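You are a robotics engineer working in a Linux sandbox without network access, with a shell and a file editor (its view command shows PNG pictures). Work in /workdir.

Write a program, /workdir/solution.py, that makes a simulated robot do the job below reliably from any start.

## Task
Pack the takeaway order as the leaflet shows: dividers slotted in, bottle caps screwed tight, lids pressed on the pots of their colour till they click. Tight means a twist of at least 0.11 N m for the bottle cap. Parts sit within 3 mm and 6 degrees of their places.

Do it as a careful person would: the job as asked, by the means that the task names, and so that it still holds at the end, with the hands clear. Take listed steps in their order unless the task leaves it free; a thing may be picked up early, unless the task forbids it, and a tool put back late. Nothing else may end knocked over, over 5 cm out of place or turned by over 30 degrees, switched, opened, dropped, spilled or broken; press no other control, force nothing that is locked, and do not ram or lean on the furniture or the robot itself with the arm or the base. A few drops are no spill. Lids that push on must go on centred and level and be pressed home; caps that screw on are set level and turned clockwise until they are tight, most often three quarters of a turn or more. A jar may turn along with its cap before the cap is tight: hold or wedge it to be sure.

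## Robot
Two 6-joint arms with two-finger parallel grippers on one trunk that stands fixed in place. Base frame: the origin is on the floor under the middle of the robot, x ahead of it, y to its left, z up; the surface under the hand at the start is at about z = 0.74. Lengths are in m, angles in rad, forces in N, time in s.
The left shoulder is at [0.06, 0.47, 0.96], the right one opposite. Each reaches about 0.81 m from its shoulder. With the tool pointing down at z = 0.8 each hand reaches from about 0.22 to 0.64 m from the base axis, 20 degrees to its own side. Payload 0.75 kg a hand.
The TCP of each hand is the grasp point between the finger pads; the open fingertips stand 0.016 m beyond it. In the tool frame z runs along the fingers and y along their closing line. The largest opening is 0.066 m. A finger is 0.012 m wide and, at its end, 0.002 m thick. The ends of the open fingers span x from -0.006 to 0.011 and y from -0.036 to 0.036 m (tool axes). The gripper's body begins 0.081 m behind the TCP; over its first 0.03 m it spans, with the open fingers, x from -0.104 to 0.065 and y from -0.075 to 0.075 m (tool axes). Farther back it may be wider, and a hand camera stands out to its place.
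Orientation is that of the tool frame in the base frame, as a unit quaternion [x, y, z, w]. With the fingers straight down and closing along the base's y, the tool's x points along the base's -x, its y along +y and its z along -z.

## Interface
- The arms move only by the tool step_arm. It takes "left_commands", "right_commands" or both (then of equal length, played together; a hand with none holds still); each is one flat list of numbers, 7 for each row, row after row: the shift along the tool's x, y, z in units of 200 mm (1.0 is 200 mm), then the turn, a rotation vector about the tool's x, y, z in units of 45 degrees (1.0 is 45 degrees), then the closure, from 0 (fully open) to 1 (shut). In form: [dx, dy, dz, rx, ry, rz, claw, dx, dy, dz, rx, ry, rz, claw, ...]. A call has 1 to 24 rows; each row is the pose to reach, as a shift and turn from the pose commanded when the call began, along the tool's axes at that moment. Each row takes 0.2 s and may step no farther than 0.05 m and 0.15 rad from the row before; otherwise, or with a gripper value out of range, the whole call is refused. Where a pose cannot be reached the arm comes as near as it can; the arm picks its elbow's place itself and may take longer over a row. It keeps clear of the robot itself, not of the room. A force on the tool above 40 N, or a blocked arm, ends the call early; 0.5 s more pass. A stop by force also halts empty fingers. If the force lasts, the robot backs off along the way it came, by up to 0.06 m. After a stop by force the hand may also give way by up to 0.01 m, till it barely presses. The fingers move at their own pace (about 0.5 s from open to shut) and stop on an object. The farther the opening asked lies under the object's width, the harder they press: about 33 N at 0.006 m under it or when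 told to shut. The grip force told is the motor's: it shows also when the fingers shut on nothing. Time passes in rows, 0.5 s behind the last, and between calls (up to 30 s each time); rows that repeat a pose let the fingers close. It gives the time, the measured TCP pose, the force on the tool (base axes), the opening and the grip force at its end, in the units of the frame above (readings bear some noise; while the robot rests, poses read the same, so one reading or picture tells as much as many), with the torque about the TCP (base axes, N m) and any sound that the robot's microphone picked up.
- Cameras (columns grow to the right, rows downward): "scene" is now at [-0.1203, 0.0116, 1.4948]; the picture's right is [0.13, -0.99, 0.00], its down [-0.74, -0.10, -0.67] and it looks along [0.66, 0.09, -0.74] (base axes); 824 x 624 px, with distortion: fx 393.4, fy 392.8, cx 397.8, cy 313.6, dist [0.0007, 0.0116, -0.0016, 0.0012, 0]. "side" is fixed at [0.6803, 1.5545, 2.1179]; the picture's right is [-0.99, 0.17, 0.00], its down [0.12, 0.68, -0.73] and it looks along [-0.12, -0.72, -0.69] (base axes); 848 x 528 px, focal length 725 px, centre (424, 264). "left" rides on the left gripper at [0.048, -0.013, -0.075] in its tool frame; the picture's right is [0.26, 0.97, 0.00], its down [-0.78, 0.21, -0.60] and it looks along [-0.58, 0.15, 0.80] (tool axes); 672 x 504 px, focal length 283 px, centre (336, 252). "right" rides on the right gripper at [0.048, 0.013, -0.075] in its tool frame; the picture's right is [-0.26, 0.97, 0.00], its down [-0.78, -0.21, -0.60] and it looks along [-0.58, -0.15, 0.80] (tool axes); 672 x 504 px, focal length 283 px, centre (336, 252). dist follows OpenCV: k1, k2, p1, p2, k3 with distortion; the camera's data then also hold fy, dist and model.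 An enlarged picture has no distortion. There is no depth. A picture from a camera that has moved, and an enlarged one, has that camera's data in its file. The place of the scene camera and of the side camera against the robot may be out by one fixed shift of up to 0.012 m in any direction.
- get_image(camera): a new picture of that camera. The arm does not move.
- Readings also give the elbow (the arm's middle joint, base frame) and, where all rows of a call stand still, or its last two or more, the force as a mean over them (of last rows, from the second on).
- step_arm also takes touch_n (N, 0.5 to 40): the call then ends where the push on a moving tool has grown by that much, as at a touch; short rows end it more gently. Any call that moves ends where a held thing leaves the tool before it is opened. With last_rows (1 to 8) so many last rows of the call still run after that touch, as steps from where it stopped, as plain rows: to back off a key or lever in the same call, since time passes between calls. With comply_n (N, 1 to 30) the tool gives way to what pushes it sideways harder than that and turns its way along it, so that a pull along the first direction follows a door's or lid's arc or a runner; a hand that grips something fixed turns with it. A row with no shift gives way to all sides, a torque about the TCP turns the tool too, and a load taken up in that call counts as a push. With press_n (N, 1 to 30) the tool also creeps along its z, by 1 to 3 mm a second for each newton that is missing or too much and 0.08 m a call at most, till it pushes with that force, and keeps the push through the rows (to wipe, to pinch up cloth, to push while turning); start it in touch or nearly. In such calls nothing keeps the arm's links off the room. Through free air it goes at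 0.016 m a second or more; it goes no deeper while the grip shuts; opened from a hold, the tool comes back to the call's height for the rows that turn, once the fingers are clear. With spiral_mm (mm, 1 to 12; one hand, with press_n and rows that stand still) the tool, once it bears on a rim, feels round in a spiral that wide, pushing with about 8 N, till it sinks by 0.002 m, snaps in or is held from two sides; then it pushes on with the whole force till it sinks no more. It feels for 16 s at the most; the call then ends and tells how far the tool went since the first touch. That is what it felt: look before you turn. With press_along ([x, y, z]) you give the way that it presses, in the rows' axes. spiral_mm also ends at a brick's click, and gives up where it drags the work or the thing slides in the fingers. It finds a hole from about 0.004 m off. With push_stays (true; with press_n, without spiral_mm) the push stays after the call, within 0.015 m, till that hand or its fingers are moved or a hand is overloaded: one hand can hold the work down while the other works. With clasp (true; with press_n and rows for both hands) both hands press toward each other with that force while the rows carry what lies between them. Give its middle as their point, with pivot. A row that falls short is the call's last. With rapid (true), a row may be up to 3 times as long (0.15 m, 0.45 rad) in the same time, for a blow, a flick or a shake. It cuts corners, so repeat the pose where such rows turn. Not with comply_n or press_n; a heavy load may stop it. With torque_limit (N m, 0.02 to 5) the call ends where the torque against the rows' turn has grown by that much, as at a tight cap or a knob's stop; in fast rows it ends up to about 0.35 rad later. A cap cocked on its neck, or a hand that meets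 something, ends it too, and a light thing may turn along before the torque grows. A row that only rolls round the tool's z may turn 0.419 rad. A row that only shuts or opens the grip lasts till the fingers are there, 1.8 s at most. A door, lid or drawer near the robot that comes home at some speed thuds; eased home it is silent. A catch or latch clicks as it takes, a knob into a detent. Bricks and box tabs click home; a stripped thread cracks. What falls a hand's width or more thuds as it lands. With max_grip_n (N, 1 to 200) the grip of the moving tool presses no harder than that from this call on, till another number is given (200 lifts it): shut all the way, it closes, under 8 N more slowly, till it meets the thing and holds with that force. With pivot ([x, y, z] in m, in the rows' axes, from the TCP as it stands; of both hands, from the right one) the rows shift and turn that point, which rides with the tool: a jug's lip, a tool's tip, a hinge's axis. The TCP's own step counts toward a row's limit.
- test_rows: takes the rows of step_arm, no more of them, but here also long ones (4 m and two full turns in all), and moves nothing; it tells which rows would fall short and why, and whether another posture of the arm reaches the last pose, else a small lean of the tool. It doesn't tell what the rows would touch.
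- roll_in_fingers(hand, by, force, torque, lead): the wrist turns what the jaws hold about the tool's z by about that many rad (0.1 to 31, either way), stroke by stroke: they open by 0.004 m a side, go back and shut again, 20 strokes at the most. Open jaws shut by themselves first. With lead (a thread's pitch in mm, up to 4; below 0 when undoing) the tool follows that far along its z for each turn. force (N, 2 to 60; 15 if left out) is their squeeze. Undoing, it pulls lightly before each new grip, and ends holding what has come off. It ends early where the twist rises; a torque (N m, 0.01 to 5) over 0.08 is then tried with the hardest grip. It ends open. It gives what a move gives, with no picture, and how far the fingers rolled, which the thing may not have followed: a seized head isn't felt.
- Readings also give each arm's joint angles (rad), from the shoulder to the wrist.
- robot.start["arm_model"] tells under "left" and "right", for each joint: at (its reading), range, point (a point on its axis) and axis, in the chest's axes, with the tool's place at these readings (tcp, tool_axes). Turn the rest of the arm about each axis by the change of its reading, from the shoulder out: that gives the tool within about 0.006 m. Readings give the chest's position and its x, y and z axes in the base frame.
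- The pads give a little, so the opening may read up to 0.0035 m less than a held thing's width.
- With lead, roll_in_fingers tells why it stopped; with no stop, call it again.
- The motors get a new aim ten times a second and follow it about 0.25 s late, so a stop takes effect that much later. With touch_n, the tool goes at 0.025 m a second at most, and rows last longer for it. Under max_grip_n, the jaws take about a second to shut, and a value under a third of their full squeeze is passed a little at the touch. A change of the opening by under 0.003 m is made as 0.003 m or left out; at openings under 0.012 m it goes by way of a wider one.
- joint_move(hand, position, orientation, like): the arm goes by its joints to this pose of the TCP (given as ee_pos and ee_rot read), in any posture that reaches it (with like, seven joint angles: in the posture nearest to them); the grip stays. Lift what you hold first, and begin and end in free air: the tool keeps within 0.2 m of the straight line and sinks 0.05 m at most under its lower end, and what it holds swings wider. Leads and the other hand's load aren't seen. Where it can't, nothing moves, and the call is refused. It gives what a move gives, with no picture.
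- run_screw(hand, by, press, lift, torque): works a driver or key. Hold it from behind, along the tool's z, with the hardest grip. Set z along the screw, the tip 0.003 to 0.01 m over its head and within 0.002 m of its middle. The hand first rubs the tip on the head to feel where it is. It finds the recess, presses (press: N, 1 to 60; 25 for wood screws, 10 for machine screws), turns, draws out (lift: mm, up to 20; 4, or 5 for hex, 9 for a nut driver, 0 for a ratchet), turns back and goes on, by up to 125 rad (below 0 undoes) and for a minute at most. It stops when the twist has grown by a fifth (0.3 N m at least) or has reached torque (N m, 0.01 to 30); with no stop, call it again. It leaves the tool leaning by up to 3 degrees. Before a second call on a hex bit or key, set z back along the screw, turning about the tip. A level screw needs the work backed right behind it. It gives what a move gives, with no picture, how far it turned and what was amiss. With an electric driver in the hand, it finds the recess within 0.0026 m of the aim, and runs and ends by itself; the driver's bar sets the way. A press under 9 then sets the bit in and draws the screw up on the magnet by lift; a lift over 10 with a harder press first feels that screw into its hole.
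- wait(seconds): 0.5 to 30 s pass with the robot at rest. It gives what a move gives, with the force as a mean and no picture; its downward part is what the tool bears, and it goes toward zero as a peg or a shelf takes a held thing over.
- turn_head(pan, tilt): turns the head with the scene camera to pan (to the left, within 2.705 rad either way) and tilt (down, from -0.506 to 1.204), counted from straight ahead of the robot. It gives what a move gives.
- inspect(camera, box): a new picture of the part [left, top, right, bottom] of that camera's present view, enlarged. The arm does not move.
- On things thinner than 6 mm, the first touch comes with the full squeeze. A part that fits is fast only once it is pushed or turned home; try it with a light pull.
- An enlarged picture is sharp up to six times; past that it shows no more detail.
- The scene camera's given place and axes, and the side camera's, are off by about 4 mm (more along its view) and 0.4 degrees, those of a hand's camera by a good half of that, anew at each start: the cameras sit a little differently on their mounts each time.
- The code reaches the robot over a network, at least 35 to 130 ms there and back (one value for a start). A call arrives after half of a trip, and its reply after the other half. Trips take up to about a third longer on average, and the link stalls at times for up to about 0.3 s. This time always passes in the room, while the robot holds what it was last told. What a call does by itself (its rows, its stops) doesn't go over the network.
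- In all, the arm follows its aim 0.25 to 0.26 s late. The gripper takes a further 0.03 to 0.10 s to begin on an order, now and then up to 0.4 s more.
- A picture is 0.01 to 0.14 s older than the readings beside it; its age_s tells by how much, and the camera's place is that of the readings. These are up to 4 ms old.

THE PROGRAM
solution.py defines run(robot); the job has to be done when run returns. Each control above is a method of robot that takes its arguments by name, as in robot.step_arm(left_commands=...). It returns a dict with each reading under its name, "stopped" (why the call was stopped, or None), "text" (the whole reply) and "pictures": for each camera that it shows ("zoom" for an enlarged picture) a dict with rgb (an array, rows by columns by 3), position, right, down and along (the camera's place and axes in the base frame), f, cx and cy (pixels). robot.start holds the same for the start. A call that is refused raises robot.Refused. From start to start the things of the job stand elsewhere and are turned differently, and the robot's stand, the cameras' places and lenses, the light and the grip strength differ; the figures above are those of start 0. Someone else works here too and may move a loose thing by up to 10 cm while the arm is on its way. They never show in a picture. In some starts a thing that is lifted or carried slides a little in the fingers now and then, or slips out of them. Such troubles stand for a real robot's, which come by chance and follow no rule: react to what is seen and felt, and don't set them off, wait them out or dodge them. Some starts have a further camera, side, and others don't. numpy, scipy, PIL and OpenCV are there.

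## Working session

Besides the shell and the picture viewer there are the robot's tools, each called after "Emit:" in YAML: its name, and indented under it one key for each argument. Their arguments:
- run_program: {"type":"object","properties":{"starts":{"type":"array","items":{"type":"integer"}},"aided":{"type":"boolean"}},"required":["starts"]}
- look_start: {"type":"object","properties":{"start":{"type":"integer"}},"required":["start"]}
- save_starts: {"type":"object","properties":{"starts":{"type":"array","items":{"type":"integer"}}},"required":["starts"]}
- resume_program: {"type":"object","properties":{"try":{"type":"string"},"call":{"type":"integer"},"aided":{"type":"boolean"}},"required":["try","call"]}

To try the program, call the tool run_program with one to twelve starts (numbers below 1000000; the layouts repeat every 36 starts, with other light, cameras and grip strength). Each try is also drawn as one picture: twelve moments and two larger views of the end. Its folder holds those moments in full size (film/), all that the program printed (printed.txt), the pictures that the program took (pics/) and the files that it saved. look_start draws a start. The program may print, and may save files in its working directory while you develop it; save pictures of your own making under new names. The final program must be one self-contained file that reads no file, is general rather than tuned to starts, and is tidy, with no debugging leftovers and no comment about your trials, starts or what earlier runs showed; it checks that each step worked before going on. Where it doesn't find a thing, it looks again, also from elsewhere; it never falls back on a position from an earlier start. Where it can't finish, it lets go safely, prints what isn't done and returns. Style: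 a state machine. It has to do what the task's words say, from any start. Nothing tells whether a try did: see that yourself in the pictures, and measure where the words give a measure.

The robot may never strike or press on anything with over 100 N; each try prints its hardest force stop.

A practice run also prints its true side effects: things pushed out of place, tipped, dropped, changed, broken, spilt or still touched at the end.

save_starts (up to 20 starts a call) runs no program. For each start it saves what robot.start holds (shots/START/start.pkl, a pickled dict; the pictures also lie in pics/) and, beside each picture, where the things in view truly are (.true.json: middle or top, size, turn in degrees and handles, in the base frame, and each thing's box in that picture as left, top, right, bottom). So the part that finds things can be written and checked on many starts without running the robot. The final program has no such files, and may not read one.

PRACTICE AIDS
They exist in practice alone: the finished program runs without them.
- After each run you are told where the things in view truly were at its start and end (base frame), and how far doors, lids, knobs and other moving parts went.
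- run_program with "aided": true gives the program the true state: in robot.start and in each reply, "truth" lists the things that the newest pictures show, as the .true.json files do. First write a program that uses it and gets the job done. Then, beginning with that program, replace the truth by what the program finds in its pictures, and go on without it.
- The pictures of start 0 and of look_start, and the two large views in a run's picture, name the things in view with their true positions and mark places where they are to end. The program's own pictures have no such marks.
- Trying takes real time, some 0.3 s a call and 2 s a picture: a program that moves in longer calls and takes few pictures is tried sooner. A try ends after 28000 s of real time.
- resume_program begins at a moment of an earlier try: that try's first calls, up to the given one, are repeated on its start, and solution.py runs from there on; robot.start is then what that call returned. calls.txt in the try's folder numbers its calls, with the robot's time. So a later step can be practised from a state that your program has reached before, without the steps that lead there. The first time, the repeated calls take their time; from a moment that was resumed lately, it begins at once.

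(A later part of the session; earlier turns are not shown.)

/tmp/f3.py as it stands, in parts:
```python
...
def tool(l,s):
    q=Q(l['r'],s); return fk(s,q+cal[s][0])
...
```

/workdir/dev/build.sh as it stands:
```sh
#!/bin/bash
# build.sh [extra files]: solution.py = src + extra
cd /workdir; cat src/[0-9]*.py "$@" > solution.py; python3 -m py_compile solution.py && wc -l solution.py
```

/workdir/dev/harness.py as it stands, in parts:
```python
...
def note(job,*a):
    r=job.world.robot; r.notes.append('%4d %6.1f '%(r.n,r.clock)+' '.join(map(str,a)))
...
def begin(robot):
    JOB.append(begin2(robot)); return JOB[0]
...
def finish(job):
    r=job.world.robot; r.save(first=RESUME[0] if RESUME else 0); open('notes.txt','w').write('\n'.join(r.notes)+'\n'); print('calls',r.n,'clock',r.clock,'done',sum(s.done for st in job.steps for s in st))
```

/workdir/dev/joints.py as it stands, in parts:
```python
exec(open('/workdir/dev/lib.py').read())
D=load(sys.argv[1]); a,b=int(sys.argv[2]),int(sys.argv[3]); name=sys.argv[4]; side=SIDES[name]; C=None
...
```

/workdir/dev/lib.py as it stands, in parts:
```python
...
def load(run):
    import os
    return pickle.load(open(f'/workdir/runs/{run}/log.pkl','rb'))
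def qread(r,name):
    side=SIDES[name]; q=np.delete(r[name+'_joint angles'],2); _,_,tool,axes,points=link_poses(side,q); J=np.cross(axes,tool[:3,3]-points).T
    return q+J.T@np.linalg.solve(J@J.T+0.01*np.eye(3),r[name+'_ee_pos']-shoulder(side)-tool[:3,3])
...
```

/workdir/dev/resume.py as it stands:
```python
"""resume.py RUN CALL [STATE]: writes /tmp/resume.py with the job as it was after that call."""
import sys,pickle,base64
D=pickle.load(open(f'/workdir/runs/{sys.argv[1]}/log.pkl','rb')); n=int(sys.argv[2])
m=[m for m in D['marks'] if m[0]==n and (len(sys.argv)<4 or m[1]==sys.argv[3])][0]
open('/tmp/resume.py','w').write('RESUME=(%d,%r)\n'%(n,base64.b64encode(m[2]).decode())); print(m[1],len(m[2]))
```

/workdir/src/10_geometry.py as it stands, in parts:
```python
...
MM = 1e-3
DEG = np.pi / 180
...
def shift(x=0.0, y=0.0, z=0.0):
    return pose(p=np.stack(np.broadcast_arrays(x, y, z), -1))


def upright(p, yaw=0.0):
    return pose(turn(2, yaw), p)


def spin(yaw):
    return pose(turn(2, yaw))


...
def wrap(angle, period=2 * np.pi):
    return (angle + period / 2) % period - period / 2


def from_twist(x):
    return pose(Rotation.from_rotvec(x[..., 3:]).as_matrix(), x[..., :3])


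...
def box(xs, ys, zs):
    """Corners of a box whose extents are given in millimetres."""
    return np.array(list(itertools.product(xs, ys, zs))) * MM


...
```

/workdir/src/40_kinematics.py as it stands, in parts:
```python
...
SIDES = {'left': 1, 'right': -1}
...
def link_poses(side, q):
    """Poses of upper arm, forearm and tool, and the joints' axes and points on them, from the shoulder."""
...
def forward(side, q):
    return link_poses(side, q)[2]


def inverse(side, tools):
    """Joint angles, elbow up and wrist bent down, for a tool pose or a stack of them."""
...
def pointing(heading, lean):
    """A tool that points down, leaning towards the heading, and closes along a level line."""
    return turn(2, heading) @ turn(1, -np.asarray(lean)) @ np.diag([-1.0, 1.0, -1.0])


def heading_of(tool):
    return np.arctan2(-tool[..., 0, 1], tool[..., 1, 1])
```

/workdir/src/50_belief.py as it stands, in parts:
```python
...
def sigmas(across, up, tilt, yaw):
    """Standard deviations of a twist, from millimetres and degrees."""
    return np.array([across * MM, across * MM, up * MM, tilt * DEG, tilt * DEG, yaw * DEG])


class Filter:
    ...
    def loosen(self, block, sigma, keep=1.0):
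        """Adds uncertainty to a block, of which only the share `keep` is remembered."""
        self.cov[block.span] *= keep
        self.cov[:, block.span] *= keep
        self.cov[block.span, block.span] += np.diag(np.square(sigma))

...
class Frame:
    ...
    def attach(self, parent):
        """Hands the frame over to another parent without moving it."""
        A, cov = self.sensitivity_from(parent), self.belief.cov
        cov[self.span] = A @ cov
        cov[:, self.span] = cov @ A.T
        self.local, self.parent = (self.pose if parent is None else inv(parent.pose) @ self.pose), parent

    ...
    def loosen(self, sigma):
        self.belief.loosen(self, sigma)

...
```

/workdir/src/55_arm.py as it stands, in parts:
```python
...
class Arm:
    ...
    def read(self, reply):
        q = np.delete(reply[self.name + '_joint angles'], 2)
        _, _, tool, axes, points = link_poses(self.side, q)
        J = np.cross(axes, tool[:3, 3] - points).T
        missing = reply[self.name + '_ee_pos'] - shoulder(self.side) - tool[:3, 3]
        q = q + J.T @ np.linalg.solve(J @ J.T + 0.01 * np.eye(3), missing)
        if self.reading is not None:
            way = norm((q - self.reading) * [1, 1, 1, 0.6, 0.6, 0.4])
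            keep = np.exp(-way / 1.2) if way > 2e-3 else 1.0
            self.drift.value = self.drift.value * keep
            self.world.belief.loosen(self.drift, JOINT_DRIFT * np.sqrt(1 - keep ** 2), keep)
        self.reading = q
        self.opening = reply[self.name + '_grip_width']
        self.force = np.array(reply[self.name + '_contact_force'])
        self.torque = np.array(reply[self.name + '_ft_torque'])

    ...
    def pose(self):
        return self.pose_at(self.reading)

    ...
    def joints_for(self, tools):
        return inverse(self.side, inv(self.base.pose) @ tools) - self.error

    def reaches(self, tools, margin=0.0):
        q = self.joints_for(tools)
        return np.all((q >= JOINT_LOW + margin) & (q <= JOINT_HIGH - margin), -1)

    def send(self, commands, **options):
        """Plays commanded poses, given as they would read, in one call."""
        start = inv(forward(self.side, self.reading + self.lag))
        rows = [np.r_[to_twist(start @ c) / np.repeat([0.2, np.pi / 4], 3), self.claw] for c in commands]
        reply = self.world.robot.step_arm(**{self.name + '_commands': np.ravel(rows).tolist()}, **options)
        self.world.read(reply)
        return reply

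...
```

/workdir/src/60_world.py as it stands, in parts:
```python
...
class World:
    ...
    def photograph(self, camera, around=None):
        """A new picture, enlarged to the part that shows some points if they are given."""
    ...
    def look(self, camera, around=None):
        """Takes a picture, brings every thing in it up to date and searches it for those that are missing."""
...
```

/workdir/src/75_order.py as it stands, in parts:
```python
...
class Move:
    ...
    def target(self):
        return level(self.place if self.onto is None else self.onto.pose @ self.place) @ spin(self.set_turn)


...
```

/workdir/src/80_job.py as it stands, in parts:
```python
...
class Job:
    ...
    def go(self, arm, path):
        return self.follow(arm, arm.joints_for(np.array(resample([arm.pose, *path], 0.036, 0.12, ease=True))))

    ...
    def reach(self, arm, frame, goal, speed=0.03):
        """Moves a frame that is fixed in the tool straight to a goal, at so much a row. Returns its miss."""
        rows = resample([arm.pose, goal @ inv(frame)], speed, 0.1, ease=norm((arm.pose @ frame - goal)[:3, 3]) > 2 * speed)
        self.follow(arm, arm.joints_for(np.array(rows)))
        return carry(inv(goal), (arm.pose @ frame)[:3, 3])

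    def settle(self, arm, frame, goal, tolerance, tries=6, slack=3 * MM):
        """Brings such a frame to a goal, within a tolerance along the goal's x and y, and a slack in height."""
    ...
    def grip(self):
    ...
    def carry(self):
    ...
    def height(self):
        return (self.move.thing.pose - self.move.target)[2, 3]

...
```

Emit:
run_program:
  starts: [9,5]
  aided: true

```text
start 9: the program ran to its end; ended at 350 s after 268 calls; force stops 0; side effects: to bottle is still touched; picture: runs/014_start9/film.png
truly, at the start (base frame, m): takeaway carrier middle [0.456, 0.255, 0.757], turned -177.0 degrees; long divider middle [0.339, -0.097, 0.766], turned -91.0 degrees; short divider middle [0.259, -0.096, 0.766], turned -91.0 degrees; short divider middle [0.299, -0.097, 0.766], turned -91.0 degrees; ayran bottle middle [0.564, 0.077, 0.8], turned 3.0 degrees; ayran bottle middle [0.506, 0.448, 0.8], turned -164.0 degrees; ayran bottle middle [0.557, 0.643, 0.8], turned 52.0 degrees; relish pot middle [0.505, -0.323, 0.766], turned -10.0 degrees; mustard pot middle [0.678, -0.203, 0.766], turned 85.0 degrees; herb dip pot middle [0.572, -0.012, 0.766], turned -116.0 degrees; wrapped toast middle [0.329, 0.496, 0.78], turned 53.0 degrees; wrapped toast middle [0.329, 0.594, 0.78], turned 170.0 degrees; bottle cap middle [0.236, 0.275, 0.747], turned -171.0 degrees; bottle cap middle [0.393, 0.681, 0.747], turned 63.0 degrees; bottle cap middle [0.282, 0.707, 0.747], turned 55.0 degrees; red pot lid middle [0.418, -0.023, 0.745], turned 155.0 degrees
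truly, at the end (base frame, m): takeaway carrier middle [0.455, 0.254, 0.757], turned -177.0 degrees; long divider middle [0.456, 0.253, 0.762], turned 3.0 degrees; short divider middle [0.489, 0.255, 0.762], turned -88.0 degrees; short divider middle [0.424, 0.252, 0.762], turned -100.0 degrees; ayran bottle middle [0.459, 0.285, 0.803], turned 50.0 degrees; ayran bottle middle [0.519, 0.289, 0.803], turned 171.0 degrees; ayran bottle middle [0.389, 0.278, 0.803], turned -94.0 degrees; relish pot middle [0.505, -0.323, 0.766], turned -10.0 degrees; mustard pot middle [0.678, -0.203, 0.766], turned 85.0 degrees; herb dip pot middle [0.572, -0.012, 0.766], turned -116.0 degrees; wrapped toast middle [0.341, 0.246, 0.783], turned -87.0 degrees; wrapped toast middle [0.573, 0.26, 0.783], turned 93.0 degrees; bottle cap middle [0.236, 0.275, 0.747], turned -171.0 degrees; bottle cap middle [0.389, 0.279, 0.862], turned 171.0 degrees; bottle cap middle [0.282, 0.707, 0.747], turned 55.0 degrees; red pot lid middle [0.418, -0.023, 0.745], turned 155.0 degrees
calls 268 clock 350.1 done 8

start 5: the program ran to its end; ended at 38 s after 19 calls; force stops 0; side effects: to long is still touched; picture: runs/014_start5/film.png
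truly, at the start (base frame, m): takeaway carrier middle [0.368, 0.169, 0.757], turned 15.0 degrees; long divider middle [0.314, -0.222, 0.766], turned -97.0 degrees; short divider middle [0.234, -0.213, 0.766], turned -97.0 degrees; short divider middle [0.274, -0.217, 0.766], turned -97.0 degrees; ayran bottle middle [0.528, 0.333, 0.8], turned 36.0 degrees; ayran bottle middle [0.362, 0.598, 0.8], turned -150.0 degrees; ayran bottle middle [0.588, 0.137, 0.8], turned -47.0 degrees; relish pot middle [0.509, -0.21, 0.766], turned 21.0 degrees; mustard pot middle [0.55, -0.028, 0.766], turned -10.0 degrees; herb dip pot middle [0.339, -0.396, 0.766], turned 95.0 degrees; wrapped toast middle [0.306, 0.358, 0.78], turned -81.0 degrees; wrapped toast middle [0.643, 0.392, 0.78], turned -155.0 degrees; bottle cap middle [0.467, 0.467, 0.747], turned -122.0 degrees; bottle cap middle [0.392, 0.467, 0.747], turned 150.0 degrees; bottle cap middle [0.56, 0.544, 0.747], turned -142.0 degrees; red pot lid middle [0.26, -0.038, 0.745], turned 162.0 degrees
truly, at the end (base frame, m): takeaway carrier middle [0.368, 0.169, 0.757], turned 15.0 degrees; long divider middle [0.313, -0.22, 0.79], turned -96.0 degrees; short divider middle [0.234, -0.213, 0.766], turned -96.0 degrees; short divider middle [0.274, -0.217, 0.766], turned -96.0 degrees; ayran bottle middle [0.528, 0.333, 0.8], turned 36.0 degrees; ayran bottle middle [0.362, 0.598, 0.8], turned -150.0 degrees; ayran bottle middle [0.588, 0.137, 0.8], turned -47.0 degrees; relish pot middle [0.509, -0.21, 0.766], turned 21.0 degrees; mustard pot middle [0.55, -0.028, 0.766], turned -10.0 degrees; herb dip pot middle [0.339, -0.396, 0.766], turned 95.0 degrees; wrapped toast middle [0.306, 0.358, 0.78], turned -81.0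 degrees; wrapped toast middle [0.643, 0.392, 0.78], turned -155.0 degrees; bottle cap middle [0.467, 0.467, 0.747], turned -122.0 degrees; bottle cap middle [0.392, 0.467, 0.747], turned 150.0 degrees; bottle cap middle [0.56, 0.544, 0.747], turned -142.0 degrees; red pot lid middle [0.26, -0.038, 0.745], turned 162.0 degrees
carry: there is no free way
calls 19 clock 37.6 done 0
```

```bash
cd /workdir; grep -n "sink\|settle" runs/014_start9/notes.txt | head -24 | cut -c1-100; tail -n 31 runs/014_start9/notes.txt | cut -c1-230
```

```text
7:  27   46.5    settle True 1 [ 0.1 -1.2 36.9]
8:  28   47.5    sink 25.0 0.0 [-0.1  1.4 24.7] [ 1.2 -1.1  3.6]
9:  30   49.1    settle True 2 [-1.5  0.7 19.1]
10:  31   50.1    sink 9.0 0.0 [ 0.1 -0.   9.5] [ 1.  -1.1  4.5]
11:  32   51.1    sink -1.0 0.0 [ 0.4 -0.6  0. ] [-2.4  0.9  7. ]
19:  51   73.7    settle True 1 [ 0.  -1.7 43.4]
20:  52   74.7    sink 32.0 0.0 [ 0.1 -0.3 32.3] [-6.8  1.9  2.8]
21:  53   75.5    settle True 1 [-0.4 -0.3 25. ]
22:  54   76.5    sink 13.0 0.0 [-0.4 -0.5 12.7] [-2.7  1.9  2.8]
23:  55   78.0    sink -1.0 0.0 [-0.2  0.4  0.1] [ 2.  -0.5  4.8]
31:  74   99.8    settle True 1 [ 0.6  0.1 43.9]
32:  75  100.8    sink 32.0 0.0 [-0.3 -0.8 32.5] [ 1.2 -0.3  4.3]
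33:  76  101.6    settle True 1 [-0.5 -0.7 25.2]
34:  77  103.2    sink 13.0 0.0 [-1.1 -1.  12.8] [1.6 0.4 4.4]
35:  78  104.8    sink -1.0 0.0 [ 0.4 -0.7 -0.1] [-5.1  2.2  5.3]
43:  95  127.4    settle True 0 [ 1.5 -0.1 46.7]
44:  96  129.3    sink 32.0 0.0 [ 1.3  0.2 31.6] [-2.2  0.5  2.7]
45:  97  130.9    settle True 1 [ 0.1 -0.3  6.7]
46:  98  131.9    sink -1.0 0.0 [0.7 0.6 0.2] [-1.6  0.5  3.1]
54: 118  161.3    settle True 1 [ 0.1 -0.8 44.3]
55: 119  162.9    sink 32.0 0.0 [-0.2  1.5 33.8] [ 1.4 -0.9  4.4]
56: 120  164.5    settle True 1 [ 0.  -0.5  5.5]
57: 121  165.5    sink -1.0 0.0 [2.1 1.9 0.4] [ 1.1 -1.2  4.8]
65: 140  191.6    settle True 0 [-0.5 -0.4 44.3]
 194  258.4 APPROACH cap  fit 78/84
 199  263.3 GRIP cap open 35.9 inhand [ 1.  -0.1  0.9 -0.3 -0.3  0. ] fit 80/112
 203  269.4 CARRY cap err [ 0.6 -1.3 21.  -0.5 -0.2 -0.1] fit 87/112
 207  272.9    settle True 4 [-0.2  0.1 15.9]
 208  273.9    sink 4.999999999999999 0.0 [ 1.9 -0.8  9.1] [ 0.2 -0.5  9.6]
 209  274.9    sink 4.999999999999999 2.0 [ 1.1 -0.5  3.6] [-0.2 -0.5  5.7]
 209  274.9 SET cap err [ 1.1 -0.5  3.6 -0.3 -0.2  0.1] fit 87/112
 210  274.9 in h 3.6 head -27 xy [ 0.8 -0.9] F [-0.2 -0.5  5.7] T [ 0.19  0.19 -0.05]  tle [390. 283. 803.] y18 t1 | cap [390. 283. 863.] y7 t1 
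 211  275.8    sink 0.0 0.0 [ 2.3 -0.3  3.4] [ 3.6 -1.9 14.6]
 212  275.8 sunk h 3.4 head -27 xy [ 1.9 -1.3] F [ 3.6 -1.9 14.6] T [0.02 0.28 0.08]  tle [390. 283. 803.] y18 t1 | cap [391. 282. 863.] y7 t1 
 214  278.0 turn h 3.1 head -67 xy [ 5.9 -3.7] F [ 0.7  0.9 10.4] T [-0.04 -0.07 -0.02]  tle [394. 281. 803.] y9 t2 | cap [395. 280. 863.] y-33 t2 
 216  280.6 turn h -2.3 head -106 xy [ 5.5 -1.7] F [-2.4  1.7  9.4] T [ 0.08 -0.14 -0.03]  tle [395. 283. 803.] y6 t0 | cap [395. 282. 862.] y-67 t0 
 220  286.3 regrip h -5.7 head -27 xy [ 0.3 -2.7] F [ 8.5 -5.2  0. ] T [ 0.21  0.23 -0.05]  tle [394. 281. 804.] y7 t2 | cap [393. 279. 863.] y-66 t2 
 222  288.9 turn h -7.1 head -65 xy [ 7.5 -2. ] F [-0.8  2.8 10.7] T [-0.09  0.12  0.13]  tle [398. 279. 803.] y-18 t1 | cap [398. 278. 863.] y-106 t1 
 224  292.2 turn h -7.2 head -105 xy [ 8.3 -2.3] F [ 2.2 -0.4 11.6] T [-0.02 -0.25  0.06]  tle [397. 278. 803.] y-52 t0 | cap [397. 278. 862.] y-147 t0 
 228  297.7 regrip h -10.2 head -27 xy [ 1.9 -1.6] F [ 0.   0.3 -0.2] T [-0.23 -0.22  0.01]  tle [387. 286. 805.] y-29 t6 | cap [380. 285. 864.] y-124 t6 
 230  299.9 turn h -10.9 head -66 xy [  4.1 -12.1] F [-4.3 -1.5 14.4] T [ 0.04 -0.22  0.18]  tle [389. 280. 803.] y-66 t0 | cap [389. 280. 862.] y-162 t0 
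 232  302.0 turn h -10.7 head -106 xy [ 3.7 -5.6] F [-5.3  2.4 11.8] T [-0.05 -0.43  0.19]  tle [395. 287. 803.] y-106 t1 | cap [396. 287. 863.] y159 t1 
 236  308.0 regrip h -14.7 head -27 xy [ 0.5 -3.5] F [ 5.4 -2.3  0.6] T [-0.09 -0.05  0.04]  tle [382. 286. 805.] y-95 t6 | cap [376. 285. 864.] y170 t6 
 238  310.2 turn h -15.8 head -66 xy [ -1.4 -14.6] F [-6.4 -2.5 11.8] T [-0.19  0.25  0.12]  tle [384. 280. 804.] y-133 t3 | cap [381. 281. 863.] y131 t3 
 240  312.3 turn h -16.4 head -106 xy [ -5.  -12.6] F [-9.1  0.6 10.7] T [-0.1   0.25  0.3 ]  tle [387. 283. 803.] y-173 t0 | cap [387. 284. 862.] y92 t0 
 244  318.3 regrip h -21.5 head -27 xy [-1.2 -3.4] F [11.5 -6.2 -6.4] T [0.03 0.28 0.03]  tle [386. 281. 803.] y-94 t0 | cap [386. 281. 863.] y171 t0 
 246  320.8 turn h -21.6 head -66 xy [ 4.2 -5.9] F [-0.3  0.2 13.2] T [0.11 0.38 0.08]  tle [392. 279. 803.] y-132 t0 | cap [392. 279. 862.] y133 t0 
 248  324.2 turn h -21.6 head -106 xy [ 3.1 -6.3] F [-3.1  1.2 11.2] T [0.04 0.01 0.26]  tle [393. 279. 803.] y-172 t0 | cap [393. 279. 862.] y92 t0 
 252  329.3 regrip h -21.6 head -28 xy [ 0.7 -6.2] F [ 6.3 -2.2  2.5] T [-0.04  0.4  -0.02]  tle [388. 278. 803.] y-94 t1 | cap [388. 278. 863.] y171 t1 
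 254  332.2 turn h -21.5 head -66 xy [ 5.7 -6.2] F [-3.9  2.8 11.2] T [ 0.11 -0.19  0.12]  tle [394. 279. 803.] y-132 t0 | cap [394. 279. 862.] y133 t0 
 256  334.3 turn h -21.6 head -106 xy [ 4.7 -6.3] F [-3.3  3.  12.2] T [-0.16 -0.12  0.25]  tle [394. 279. 803.] y-172 t0 | cap [394. 279. 862.] y92 t0 
 260  339.4 regrip h -21.5 head -28 xy [ 0.7 -6.5] F [ 5.7 -2.3  3.8] T [ 0.09  0.34 -0.07]  tle [388. 278. 803.] y-94 t0 | cap [388. 278. 862.] y170 t0 
 262  342.8 turn h -21.5 head -65 xy [ 6.2 -6.8] F [-6.   4.2 11.6] T [-0.22 -0.35  0.25]  tle [394. 279. 803.] y-132 t0 | cap [394. 279. 862.] y133 t0 
 264  344.9 turn h -21.6 head -106 xy [ 5.7 -5.5] F [-4.8  3.1 11.5] T [-0.14 -0.21  0.25]  tle [395. 280. 803.] y-172 t0 | cap [395. 280. 862.] y93 t0 
 268  350.1 regrip h -21.6 head -28 xy [ 2.2 -6. ] F [ 8.5 -4.4  1.8] T [ 0.18  0.16 -0.07]  tle [389. 278. 803.] y-94 t0 | cap [389. 279. 862.] y171 t0 
```

```bash
cd /workdir && cat > /tmp/k.py <<'E'
exec(open('/workdir/dev/lib.py').read())
for run,name in (('014_start9','left'),('012_start6','right'),('012_start6','left')):
    D=load(run); side=SIDES[name]; prev=None; X=[];Y=[]
    for m,k,r in D['log']:
        if name+'_commands' not in k: continue
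        q=qread(r,name); c=np.reshape(k[name+'_commands'],(-1,7)); _,_,tool,axes,points=link_poses(side,q)
        tau=np.cross(axes,tool[:3,3]-points)@r[name+'_contact_force']+axes@r[name+'_ft_torque']
        if prev is not None and 'press_n' not in k and not prev[2] and not r['stopped'] and norm(c[-1,:3])<0.12 and norm(c[-1,3:6])<0.1:
            qc=inverse(side,forward(side,prev[0])@from_twist(c[-1,:6]*np.repeat([0.2,np.pi/4],3)))
            X.append(qc-q); Y.append(tau-prev[1])
        prev=q,tau,'press_n' in k
    X,Y=np.array(X),np.array(Y); print(run,name,len(X))
    print(' k',-(X*Y).sum(0)/(X*X).sum(0),'\n k inv',-(Y*Y).sum(0)/(X*Y).sum(0),'\n corr',np.array([np.corrcoef(X[:,j],Y[:,j])[0,1] for j in range(6)]),'sd tau',Y.std(0))
E
python3 /tmp/k.py
```

```text
014_start9 left 93
 k [ 32.6041  -7.4345 128.8702  10.8326 -32.4582   0.1208] 
 k inv [  734.2276 -4784.2131   946.3718   104.0648 -3870.81    1453.6992] 
 corr [-0.21    0.0352 -0.3674 -0.3236  0.0977 -0.0076] sd tau [0.3931 1.3499 2.5088 0.1721 1.7479 0.0681]
012_start6 right 54
 k [ 57.9408  -2.4004 275.072    8.8248 -35.7185  -1.2383] 
 k inv [  1090.5661 -41768.5923    617.2968    166.8345  -3040.2731   -148.3002] 
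 corr [-0.2153  0.0016 -0.6636 -0.2344  0.0996  0.0863] sd tau [0.4934 2.2054 3.5009 0.1755 2.2456 0.0596]
012_start6 left 50
 k [ 24.7205  29.1814 136.545   -2.4409  48.8993   0.7341] 
 k inv [1204.5334 2136.3233  824.2991 -389.5215 1055.739   140.5695] 
 corr [-0.1291 -0.1171 -0.4068  0.0794 -0.213  -0.1011] sd tau [0.4923 1.3813 2.4657 0.1515 1.5332 0.055 ]
```

```bash
cd /workdir && cat > dev/x_cap.py <<'E'
import re
def tell(job,what,pic=True):
    w=job.world; m=job.move; r=w.robot.last; a=m.arm
    if pic: w.photograph(w.scene,carry(m.target,box((-50,50),(-50,50),(-110,40))))
    T=[t for t in w.robot.truth if t['name'] in('ayran bottle','bottle cap') and norm(np.array(t['centre'][:2])-m.target[:2,3])<.02] if pic else []
    T.sort(key=lambda t:t['name'])
    note(job,what,'h %.1f head %.0f'%(job.height()/MM,heading_of(a.pose)/DEG),'xy',((m.thing.pose-m.target)[:2,3]/MM).round(1),'F',a.force.round(),'Tz',a.torque[2],'lag',(a.lag*1e3).round().astype(int),r['stopped'] or '',
         'b %s y%.0f t%.0f c z%.0f t%.0f rel %.0f'%((np.array(T[0]['centre'])*1e3).astype(int),T[0]['yaw'],T[0]['tilt'],T[1]['centre'][2]*1e3,T[1]['tilt'],(T[1]['yaw']-T[0]['yaw'])%360) if len(T)==2 else '',*[l for l in r['text'].split('\n') if not re.match('left|right|chest|head|clock',l)])
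def raw(a,C,**kw):
    r=a.send(C,**kw); a.lag=wrap(inverse(a.side,C[-1])-a.reading); return r
def cmd(a): return forward(a.side,a.reading+a.lag)
def roll(a,angle,**kw):
    c=cmd(a); return raw(a,[c@spin(t) for t in np.linspace(0,angle,int(abs(angle)/(7.6*DEG))+2)[1:]],**kw)
def centre(job,n=2):
    m=job.move
    for k in range(n):
        e=(m.target-m.thing.pose)[:2,3]
        if norm(e)>1*MM: raw(m.arm,[shift(*e)@cmd(m.arm)])
def regrip(job,heading):
    m=job.move; a=m.arm; w=job.world; t=m.thing
    a.lag=np.zeros(6); a.grip(52*MM); a.held=None; t.attach(m.onto); m.onto.loosen(sigmas(2,0,0.3,0))
    job.reach(a,np.eye(4),shift(z=0.025)@a.pose)
    job.go(a,[pose(pointing(heading,0),t.position+[0,0,0.045])]); w.look(a.camera)
    G=pose(pointing(heading,0),[0,0,0.019]); P=upright(t.position)
    job.settle(a,inv(G),shift(z=0.006)@P,0.8*MM); job.settle(a,inv(G),P,0.8*MM,slack=1.5*MM)
    a.grip(0,max_grip_n=200); t.attach(a); a.held=t; a.lag=np.zeros(6); a.grip(0)
def run(robot):
    job=begin(robot)
    try:
        m=job.move; a=m.arm; tell2=lambda s,p=True: tell(job,s,p)
        h=heading_of(a.pose); q5=a.reading[5]; note(job,'q',a.reading)
        H=[x for x in h+np.arange(-170,171,5)*DEG if abs(x-h-q5*-a.side)<9 and a.reaches(pose(pointing(x,0),a.pose[:3,3]),0.1)]
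        q=[a.joints_for(pose(pointing(x,0),a.pose[:3,3]))[5] for x in H]
        h0=H[int(np.argmax(np.array(q)*a.side))]; note(job,'start heading',h0/DEG)
        regrip(job,h0); tell2('gripped')
        for k in range(4): roll(a,20*DEG); tell2('free')
        raw(a,[shift(z=-0.008)@cmd(a)]); tell2('press',0); centre(job); tell2('centred',0)
        for k in range(8): roll(a,30*DEG); tell2('pressed'); centre(job,1)
        regrip(job,h0); tell2('gripped')
        raw(a,[shift(z=-0.010)@cmd(a)]); tell2('press',0); centre(job); tell2('centred',0)
        for k in range(5): roll(a,30*DEG); tell2('pressed'); centre(job,1)
        raw(a,[shift(z=-0.006)@cmd(a)]); tell2('press',0); centre(job); tell2('centred',0)
        for k in range(5): roll(a,30*DEG); tell2('pressed'); centre(job,1)
    except Exception: print(traceback.format_exc()[-800:])
    finish(job)
E
python3 dev/resume.py 014_start9 209 SCREW; dev/build.sh dev/harness.py /tmp/resume.py dev/x_cap.py
```

```text
SCREW 270093
1825 solution.py
```

Emit:
resume_program:
  try: "014_start9"
  call: 209
  aided: true

```text
start 9: the program ran to its end; ended at 352 s after 88 calls; force stops 0; side effects: none; picture: runs/015_start9/film.png
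truly, at the start (base frame, m): takeaway carrier middle [0.456, 0.255, 0.757], turned -177.0 degrees; long divider middle [0.339, -0.097, 0.766], turned -91.0 degrees; short divider middle [0.259, -0.096, 0.766], turned -91.0 degrees; short divider middle [0.299, -0.097, 0.766], turned -91.0 degrees; ayran bottle middle [0.564, 0.077, 0.8], turned 3.0 degrees; ayran bottle middle [0.506, 0.448, 0.8], turned -164.0 degrees; ayran bottle middle [0.557, 0.643, 0.8], turned 52.0 degrees; relish pot middle [0.505, -0.323, 0.766], turned -10.0 degrees; mustard pot middle [0.678, -0.203, 0.766], turned 85.0 degrees; herb dip pot middle [0.572, -0.012, 0.766], turned -116.0 degrees; wrapped toast middle [0.329, 0.496, 0.78], turned 53.0 degrees; wrapped toast middle [0.329, 0.594, 0.78], turned 170.0 degrees; bottle cap middle [0.236, 0.275, 0.747], turned -171.0 degrees; bottle cap middle [0.393, 0.681, 0.747], turned 63.0 degrees; bottle cap middle [0.282, 0.707, 0.747], turned 55.0 degrees; red pot lid middle [0.418, -0.023, 0.745], turned 155.0 degrees
truly, at the end (base frame, m): takeaway carrier middle [0.455, 0.255, 0.757], turned -177.0 degrees; long divider middle [0.455, 0.255, 0.762], turned 3.0 degrees; short divider middle [0.488, 0.257, 0.762], turned -87.0 degrees; short divider middle [0.423, 0.254, 0.762], turned -93.0 degrees; ayran bottle middle [0.453, 0.287, 0.803], turned 51.0 degrees; ayran bottle middle [0.518, 0.29, 0.803], turned 171.0 degrees; ayran bottle middle [0.396, 0.273, 0.807], turned -144.0 degrees; relish pot middle [0.505, -0.323, 0.766], turned -10.0 degrees; mustard pot middle [0.678, -0.203, 0.766], turned 85.0 degrees; herb dip pot middle [0.572, -0.012, 0.766], turned -116.0 degrees; wrapped toast middle [0.34, 0.247, 0.783],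 turned -86.0 degrees; wrapped toast middle [0.573, 0.261, 0.783], turned 94.0 degrees; bottle cap middle [0.236, 0.275, 0.747], turned -171.0 degrees; bottle cap middle [0.397, 0.256, 0.863], turned 41.0 degrees; bottle cap middle [0.282, 0.707, 0.747], turned 55.0 degrees; red pot lid middle [0.418, -0.023, 0.745], turned 155.0 degrees
m,[shift(*e)@cmd(m.arm)])
                     ~~~^^^^^^^^^^^^^^^^^^^^^^^^^^^^^^
  File "solution.py", line 1790, in raw
    r=a.send(C,**kw); a.lag=wrap(inverse(a.side,C[-1])-a.reading); return r
  File "solution.py", line 879, in send
    reply = self.world.robot.step_arm(**{self.name + '_commands': np.ravel(rows).tolist()}, **options)
  File "solution.py", line 1726, in call
    t=time.time(); r=f(**kw); s.spent+=time.time()-t; s.n+=1; s.log.append((name,kw,s.pack(r))); s.clock=r.get('clock',s.clock); s.last=r
                     ~^^^^^^
    return self._answer()
           ~~~~~~~~~~~~^^
Refused: row 1 steps farther than a row can; nothing moved

calls 296 clock 352.2 done 8
```

```bash
cd /workdir; ls; ls src dev runs; wc -l src/*.py dev/*.py; cut -c1-200 runs/015_start9/notes.txt | tail -120
```

```text
__pycache__
dev
pics
runs
shots
solution.py
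src
start0
dev:
base.py
build.sh
calls.py
harness.py
joints.py
kin0.py
lib.py
mont.py
rec.py
resume.py
show.py
truth.py
vis0.py
x_cal.py
x_cap.py
x_prof.py
x_run.py
x_sink.py
x_step.py
x_survey.py

runs:
002_start0
003_start0
004_start0
005_start0
006_start0
006_start1
006_start2
006_start3
007_start5
008_start1
008_start12
008_start13
008_start2
008_start3
008_start4
009_start6
009_start9
010_start6
010_start9
011_start5
012_start6
012_start9
013_start5
013_start9
014_start5
014_start9
015_start9

src:
10_geometry.py
20_shapes.py
30_vision.py
40_kinematics.py
50_belief.py
55_arm.py
60_world.py
70_planning.py
75_order.py
80_job.py
   149 src/10_geometry.py
   148 src/20_shapes.py
   285 src/30_vision.py
    74 src/40_kinematics.py
   121 src/50_belief.py
   146 src/55_arm.py
   224 src/60_world.py
   149 src/70_planning.py
   132 src/75_order.py
   281 src/80_job.py
    48 dev/base.py
    10 dev/calls.py
    70 dev/harness.py
    10 dev/joints.py
    26 dev/kin0.py
    87 dev/lib.py
    10 dev/mont.py
    21 dev/rec.py
     5 dev/resume.py
     4 dev/show.py
     6 dev/truth.py
    78 dev/vis0.py
    31 dev/x_cal.py
    45 dev/x_cap.py
    19 dev/x_prof.py
     2 dev/x_run.py
    30 dev/x_sink.py
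    20 dev/x_step.py
    13 dev/x_survey.py
  2244 total
 209  274.9 q [ 0.5094  0.2673  1.8665 -0.0123  1.0571  0.087 ]
 209  274.9 start heading 128.33401982156047
 221  290.9 gripped h 2.6 head 128 xy [-0.1 -0.2] F [ 4. -2. -2.] Tz 0.07 lag [0 0 0 0 0 0]  b [390 284 803] y18 t0 c z864 t0 rel 349
 223  292.3 free h 3.2 head 109 xy [-0.4 -0.4] F [-3.  1. -1.] Tz -0.04 lag [ 0  1  2 -2 -3 -4]  b [390 284 804] y-2 t0 c z864 t0 rel 349
 225  293.6 free h 3.5 head 89 xy [-0.2 -0.1] F [-1. -0.  0.] Tz 0.05 lag [ 0  1  2 -2 -2 -5]  b [390 284 804] y-22 t0 c z864 t0 rel 349
 227  294.9 free h 3.7 head 69 xy [0.1 0.1] F [ 0. -0.  0.] Tz 0.05 lag [ 0  1  3 -2 -2 -5]  b [390 284 804] y-42 t0 c z864 t0 rel 349
 229  296.2 free h 3.6 head 49 xy [1.  0.8] F [ 6. -3.  0.] Tz -0.01 lag [ 1  1  2 -2  0 -5]  b [391 284 804] y-62 t0 c z864 t0 rel 349
 230  297.2 press h 2.6 head 49 xy [ 3.2 -0.5] F [2. 0. 5.] Tz 0.02 lag [ 2 16  7 -2 -4 -5]  
 232  298.8 centred h 2.7 head 49 xy [2.1 0.2] F [ 9. -4.  5.] Tz 0.0 lag [ 8  9 18 -2  1  1]  
 234  300.1 pressed h 2.8 head 19 xy [ 1.2 -0.3] F [ 6. -4.  2.] Tz 0.0 lag [ 5 12 14 -3  2 -5]  b [392 282 803] y-64 t1 c z863 t1 rel 321
 237  302.7 pressed h 2.5 head -11 xy [-0.3 -0.5] F [ 7. -4.  2.] Tz 0.04 lag [ 4 12 13 -5  1 -3]  b [390 282 803] y-67 t2 c z863 t2 rel 294
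 239  304.2 pressed h 2.4 head -41 xy [-0.4 -1.6] F [ 6. -3.  4.] Tz 0.0 lag [  1  12  12  -5   2 -11]  b [389 281 803] y-69 t2 c z863 t2 rel 266
 242  306.5 pressed h 2.2 head -71 xy [-0.8 -1.4] F [ 5. -3.  2.] Tz 0.1 lag [-2 12 12 -6  0 -5]  b [388 282 804] y-72 t2 c z863 t2 rel 239
 245  308.8 pressed h 2.0 head -102 xy [-0.8 -1.6] F [ 5. -4.  3.] Tz 0.06 lag [-6 12 11 -4  1 -6]  b [388 282 804] y-73 t2 c z863 t2 rel 210
 248  311.2 pressed h 1.9 head -131 xy [-0.6 -0.8] F [ 2. -3.  0.] Tz 0.05 lag [-7 13  9 -5  3 -9]  b [388 283 804] y-80 t2 c z862 t2 rel 187
 250  312.7 pressed h 1.7 head -161 xy [-0.4  1.6] F [-1. -0.  0.] Tz 0.08 lag [ -3  13   8   1   2 -11]  b [389 286 803] y-107 t1 c z862 t1 rel 184
 253  315.0 pressed h 1.6 head 168 xy [-2.5  0.6] F [-6.  3.  1.] Tz -0.05 lag [-1 15  5 -4 -2  1]  b [387 286 803] y-138 t1 c z862 t1 rel 185
 273  338.6 gripped h 1.6 head 148 xy [-0.2  0.7] F [-1.  1.  3.] Tz -0.02 lag [0 0 0 0 0 0]  b [388 287 803] y-138 t0 c z862 t0 rel 185
 274  339.5 press h 0.4 head 148 xy [ 3.1 -3. ] F [ 2. -2. 17.] Tz 0.05 lag [-3 15 12 -1 -7 -2]  
 276  341.1 centred h -0.2 head 148 xy [0.6 0.1] F [ 4. -4. 18.] Tz 0.06 lag [-3 13 13  0 -1 -4]  
 278  341.9 pressed h -0.1 head 148 xy [0.7 0.2] F [ 2. -2. 17.] Tz 0.13 lag [  -3   13   13    2   -1 -528]  b [388 286 803] y-138 t0 c z862 t0 rel 185
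 280  342.8 pressed h -0.2 head 148 xy [0.6 0.1] F [ 5. -3. 18.] Tz 0.11 lag [   -5    13    12     5     1 -1050]  b [388 286 803] y-138 t0 c z862 t0 rel 184
 282  343.7 pressed h 0.1 head 147 xy [0.6 0.3] F [-2.  2. 15.] Tz 0.06 lag [  -12    14    10    19     1 -1573]  b [388 286 803] y-138 t0 c z862 t0 rel 184
 284  344.6 pressed h 0.0 head 147 xy [ 1.1 -0.2] F [ 3. -1. 20.] Tz 0.11 lag [  -15    14     9    24     4 -2097]  b [388 286 803] y-138 t0 c z862 t1 rel 183
 287  346.4 pressed h 0.3 head 146 xy [ 0.3 -2.2] F [-2.  3. 19.] Tz 0.07 lag [  -25    11    13    36     3 -2621]  b [388 285 803] y-138 t1 c z862 t2 rel 183
 289  348.1 press h 0.6 head 146 xy [ 1.4 -5. ] F [-1.  2. 25.] Tz 0.11 lag [  -34    18    27    37    -8 -2627]  
 291  349.7 centred h -0.6 head 145 xy [ -7.9 -24.2] F [-6.  3. 25.] Tz -0.08 lag [ -120   -13    70    34   -19 -2698]  
 293  350.4 pressed h -0.8 head 142 xy [ -8.7 -26.9] F [-7.  4. 23.] Tz 0.12 lag [-130  -15   71   39  -18 3101]  
 296  352.2 pressed h -23.3 head 138 xy [-26.4 -43.9] F [ 1. -2.  3.] Tz 0.07 lag [-269  -91   98   37  -31 2507]  
```

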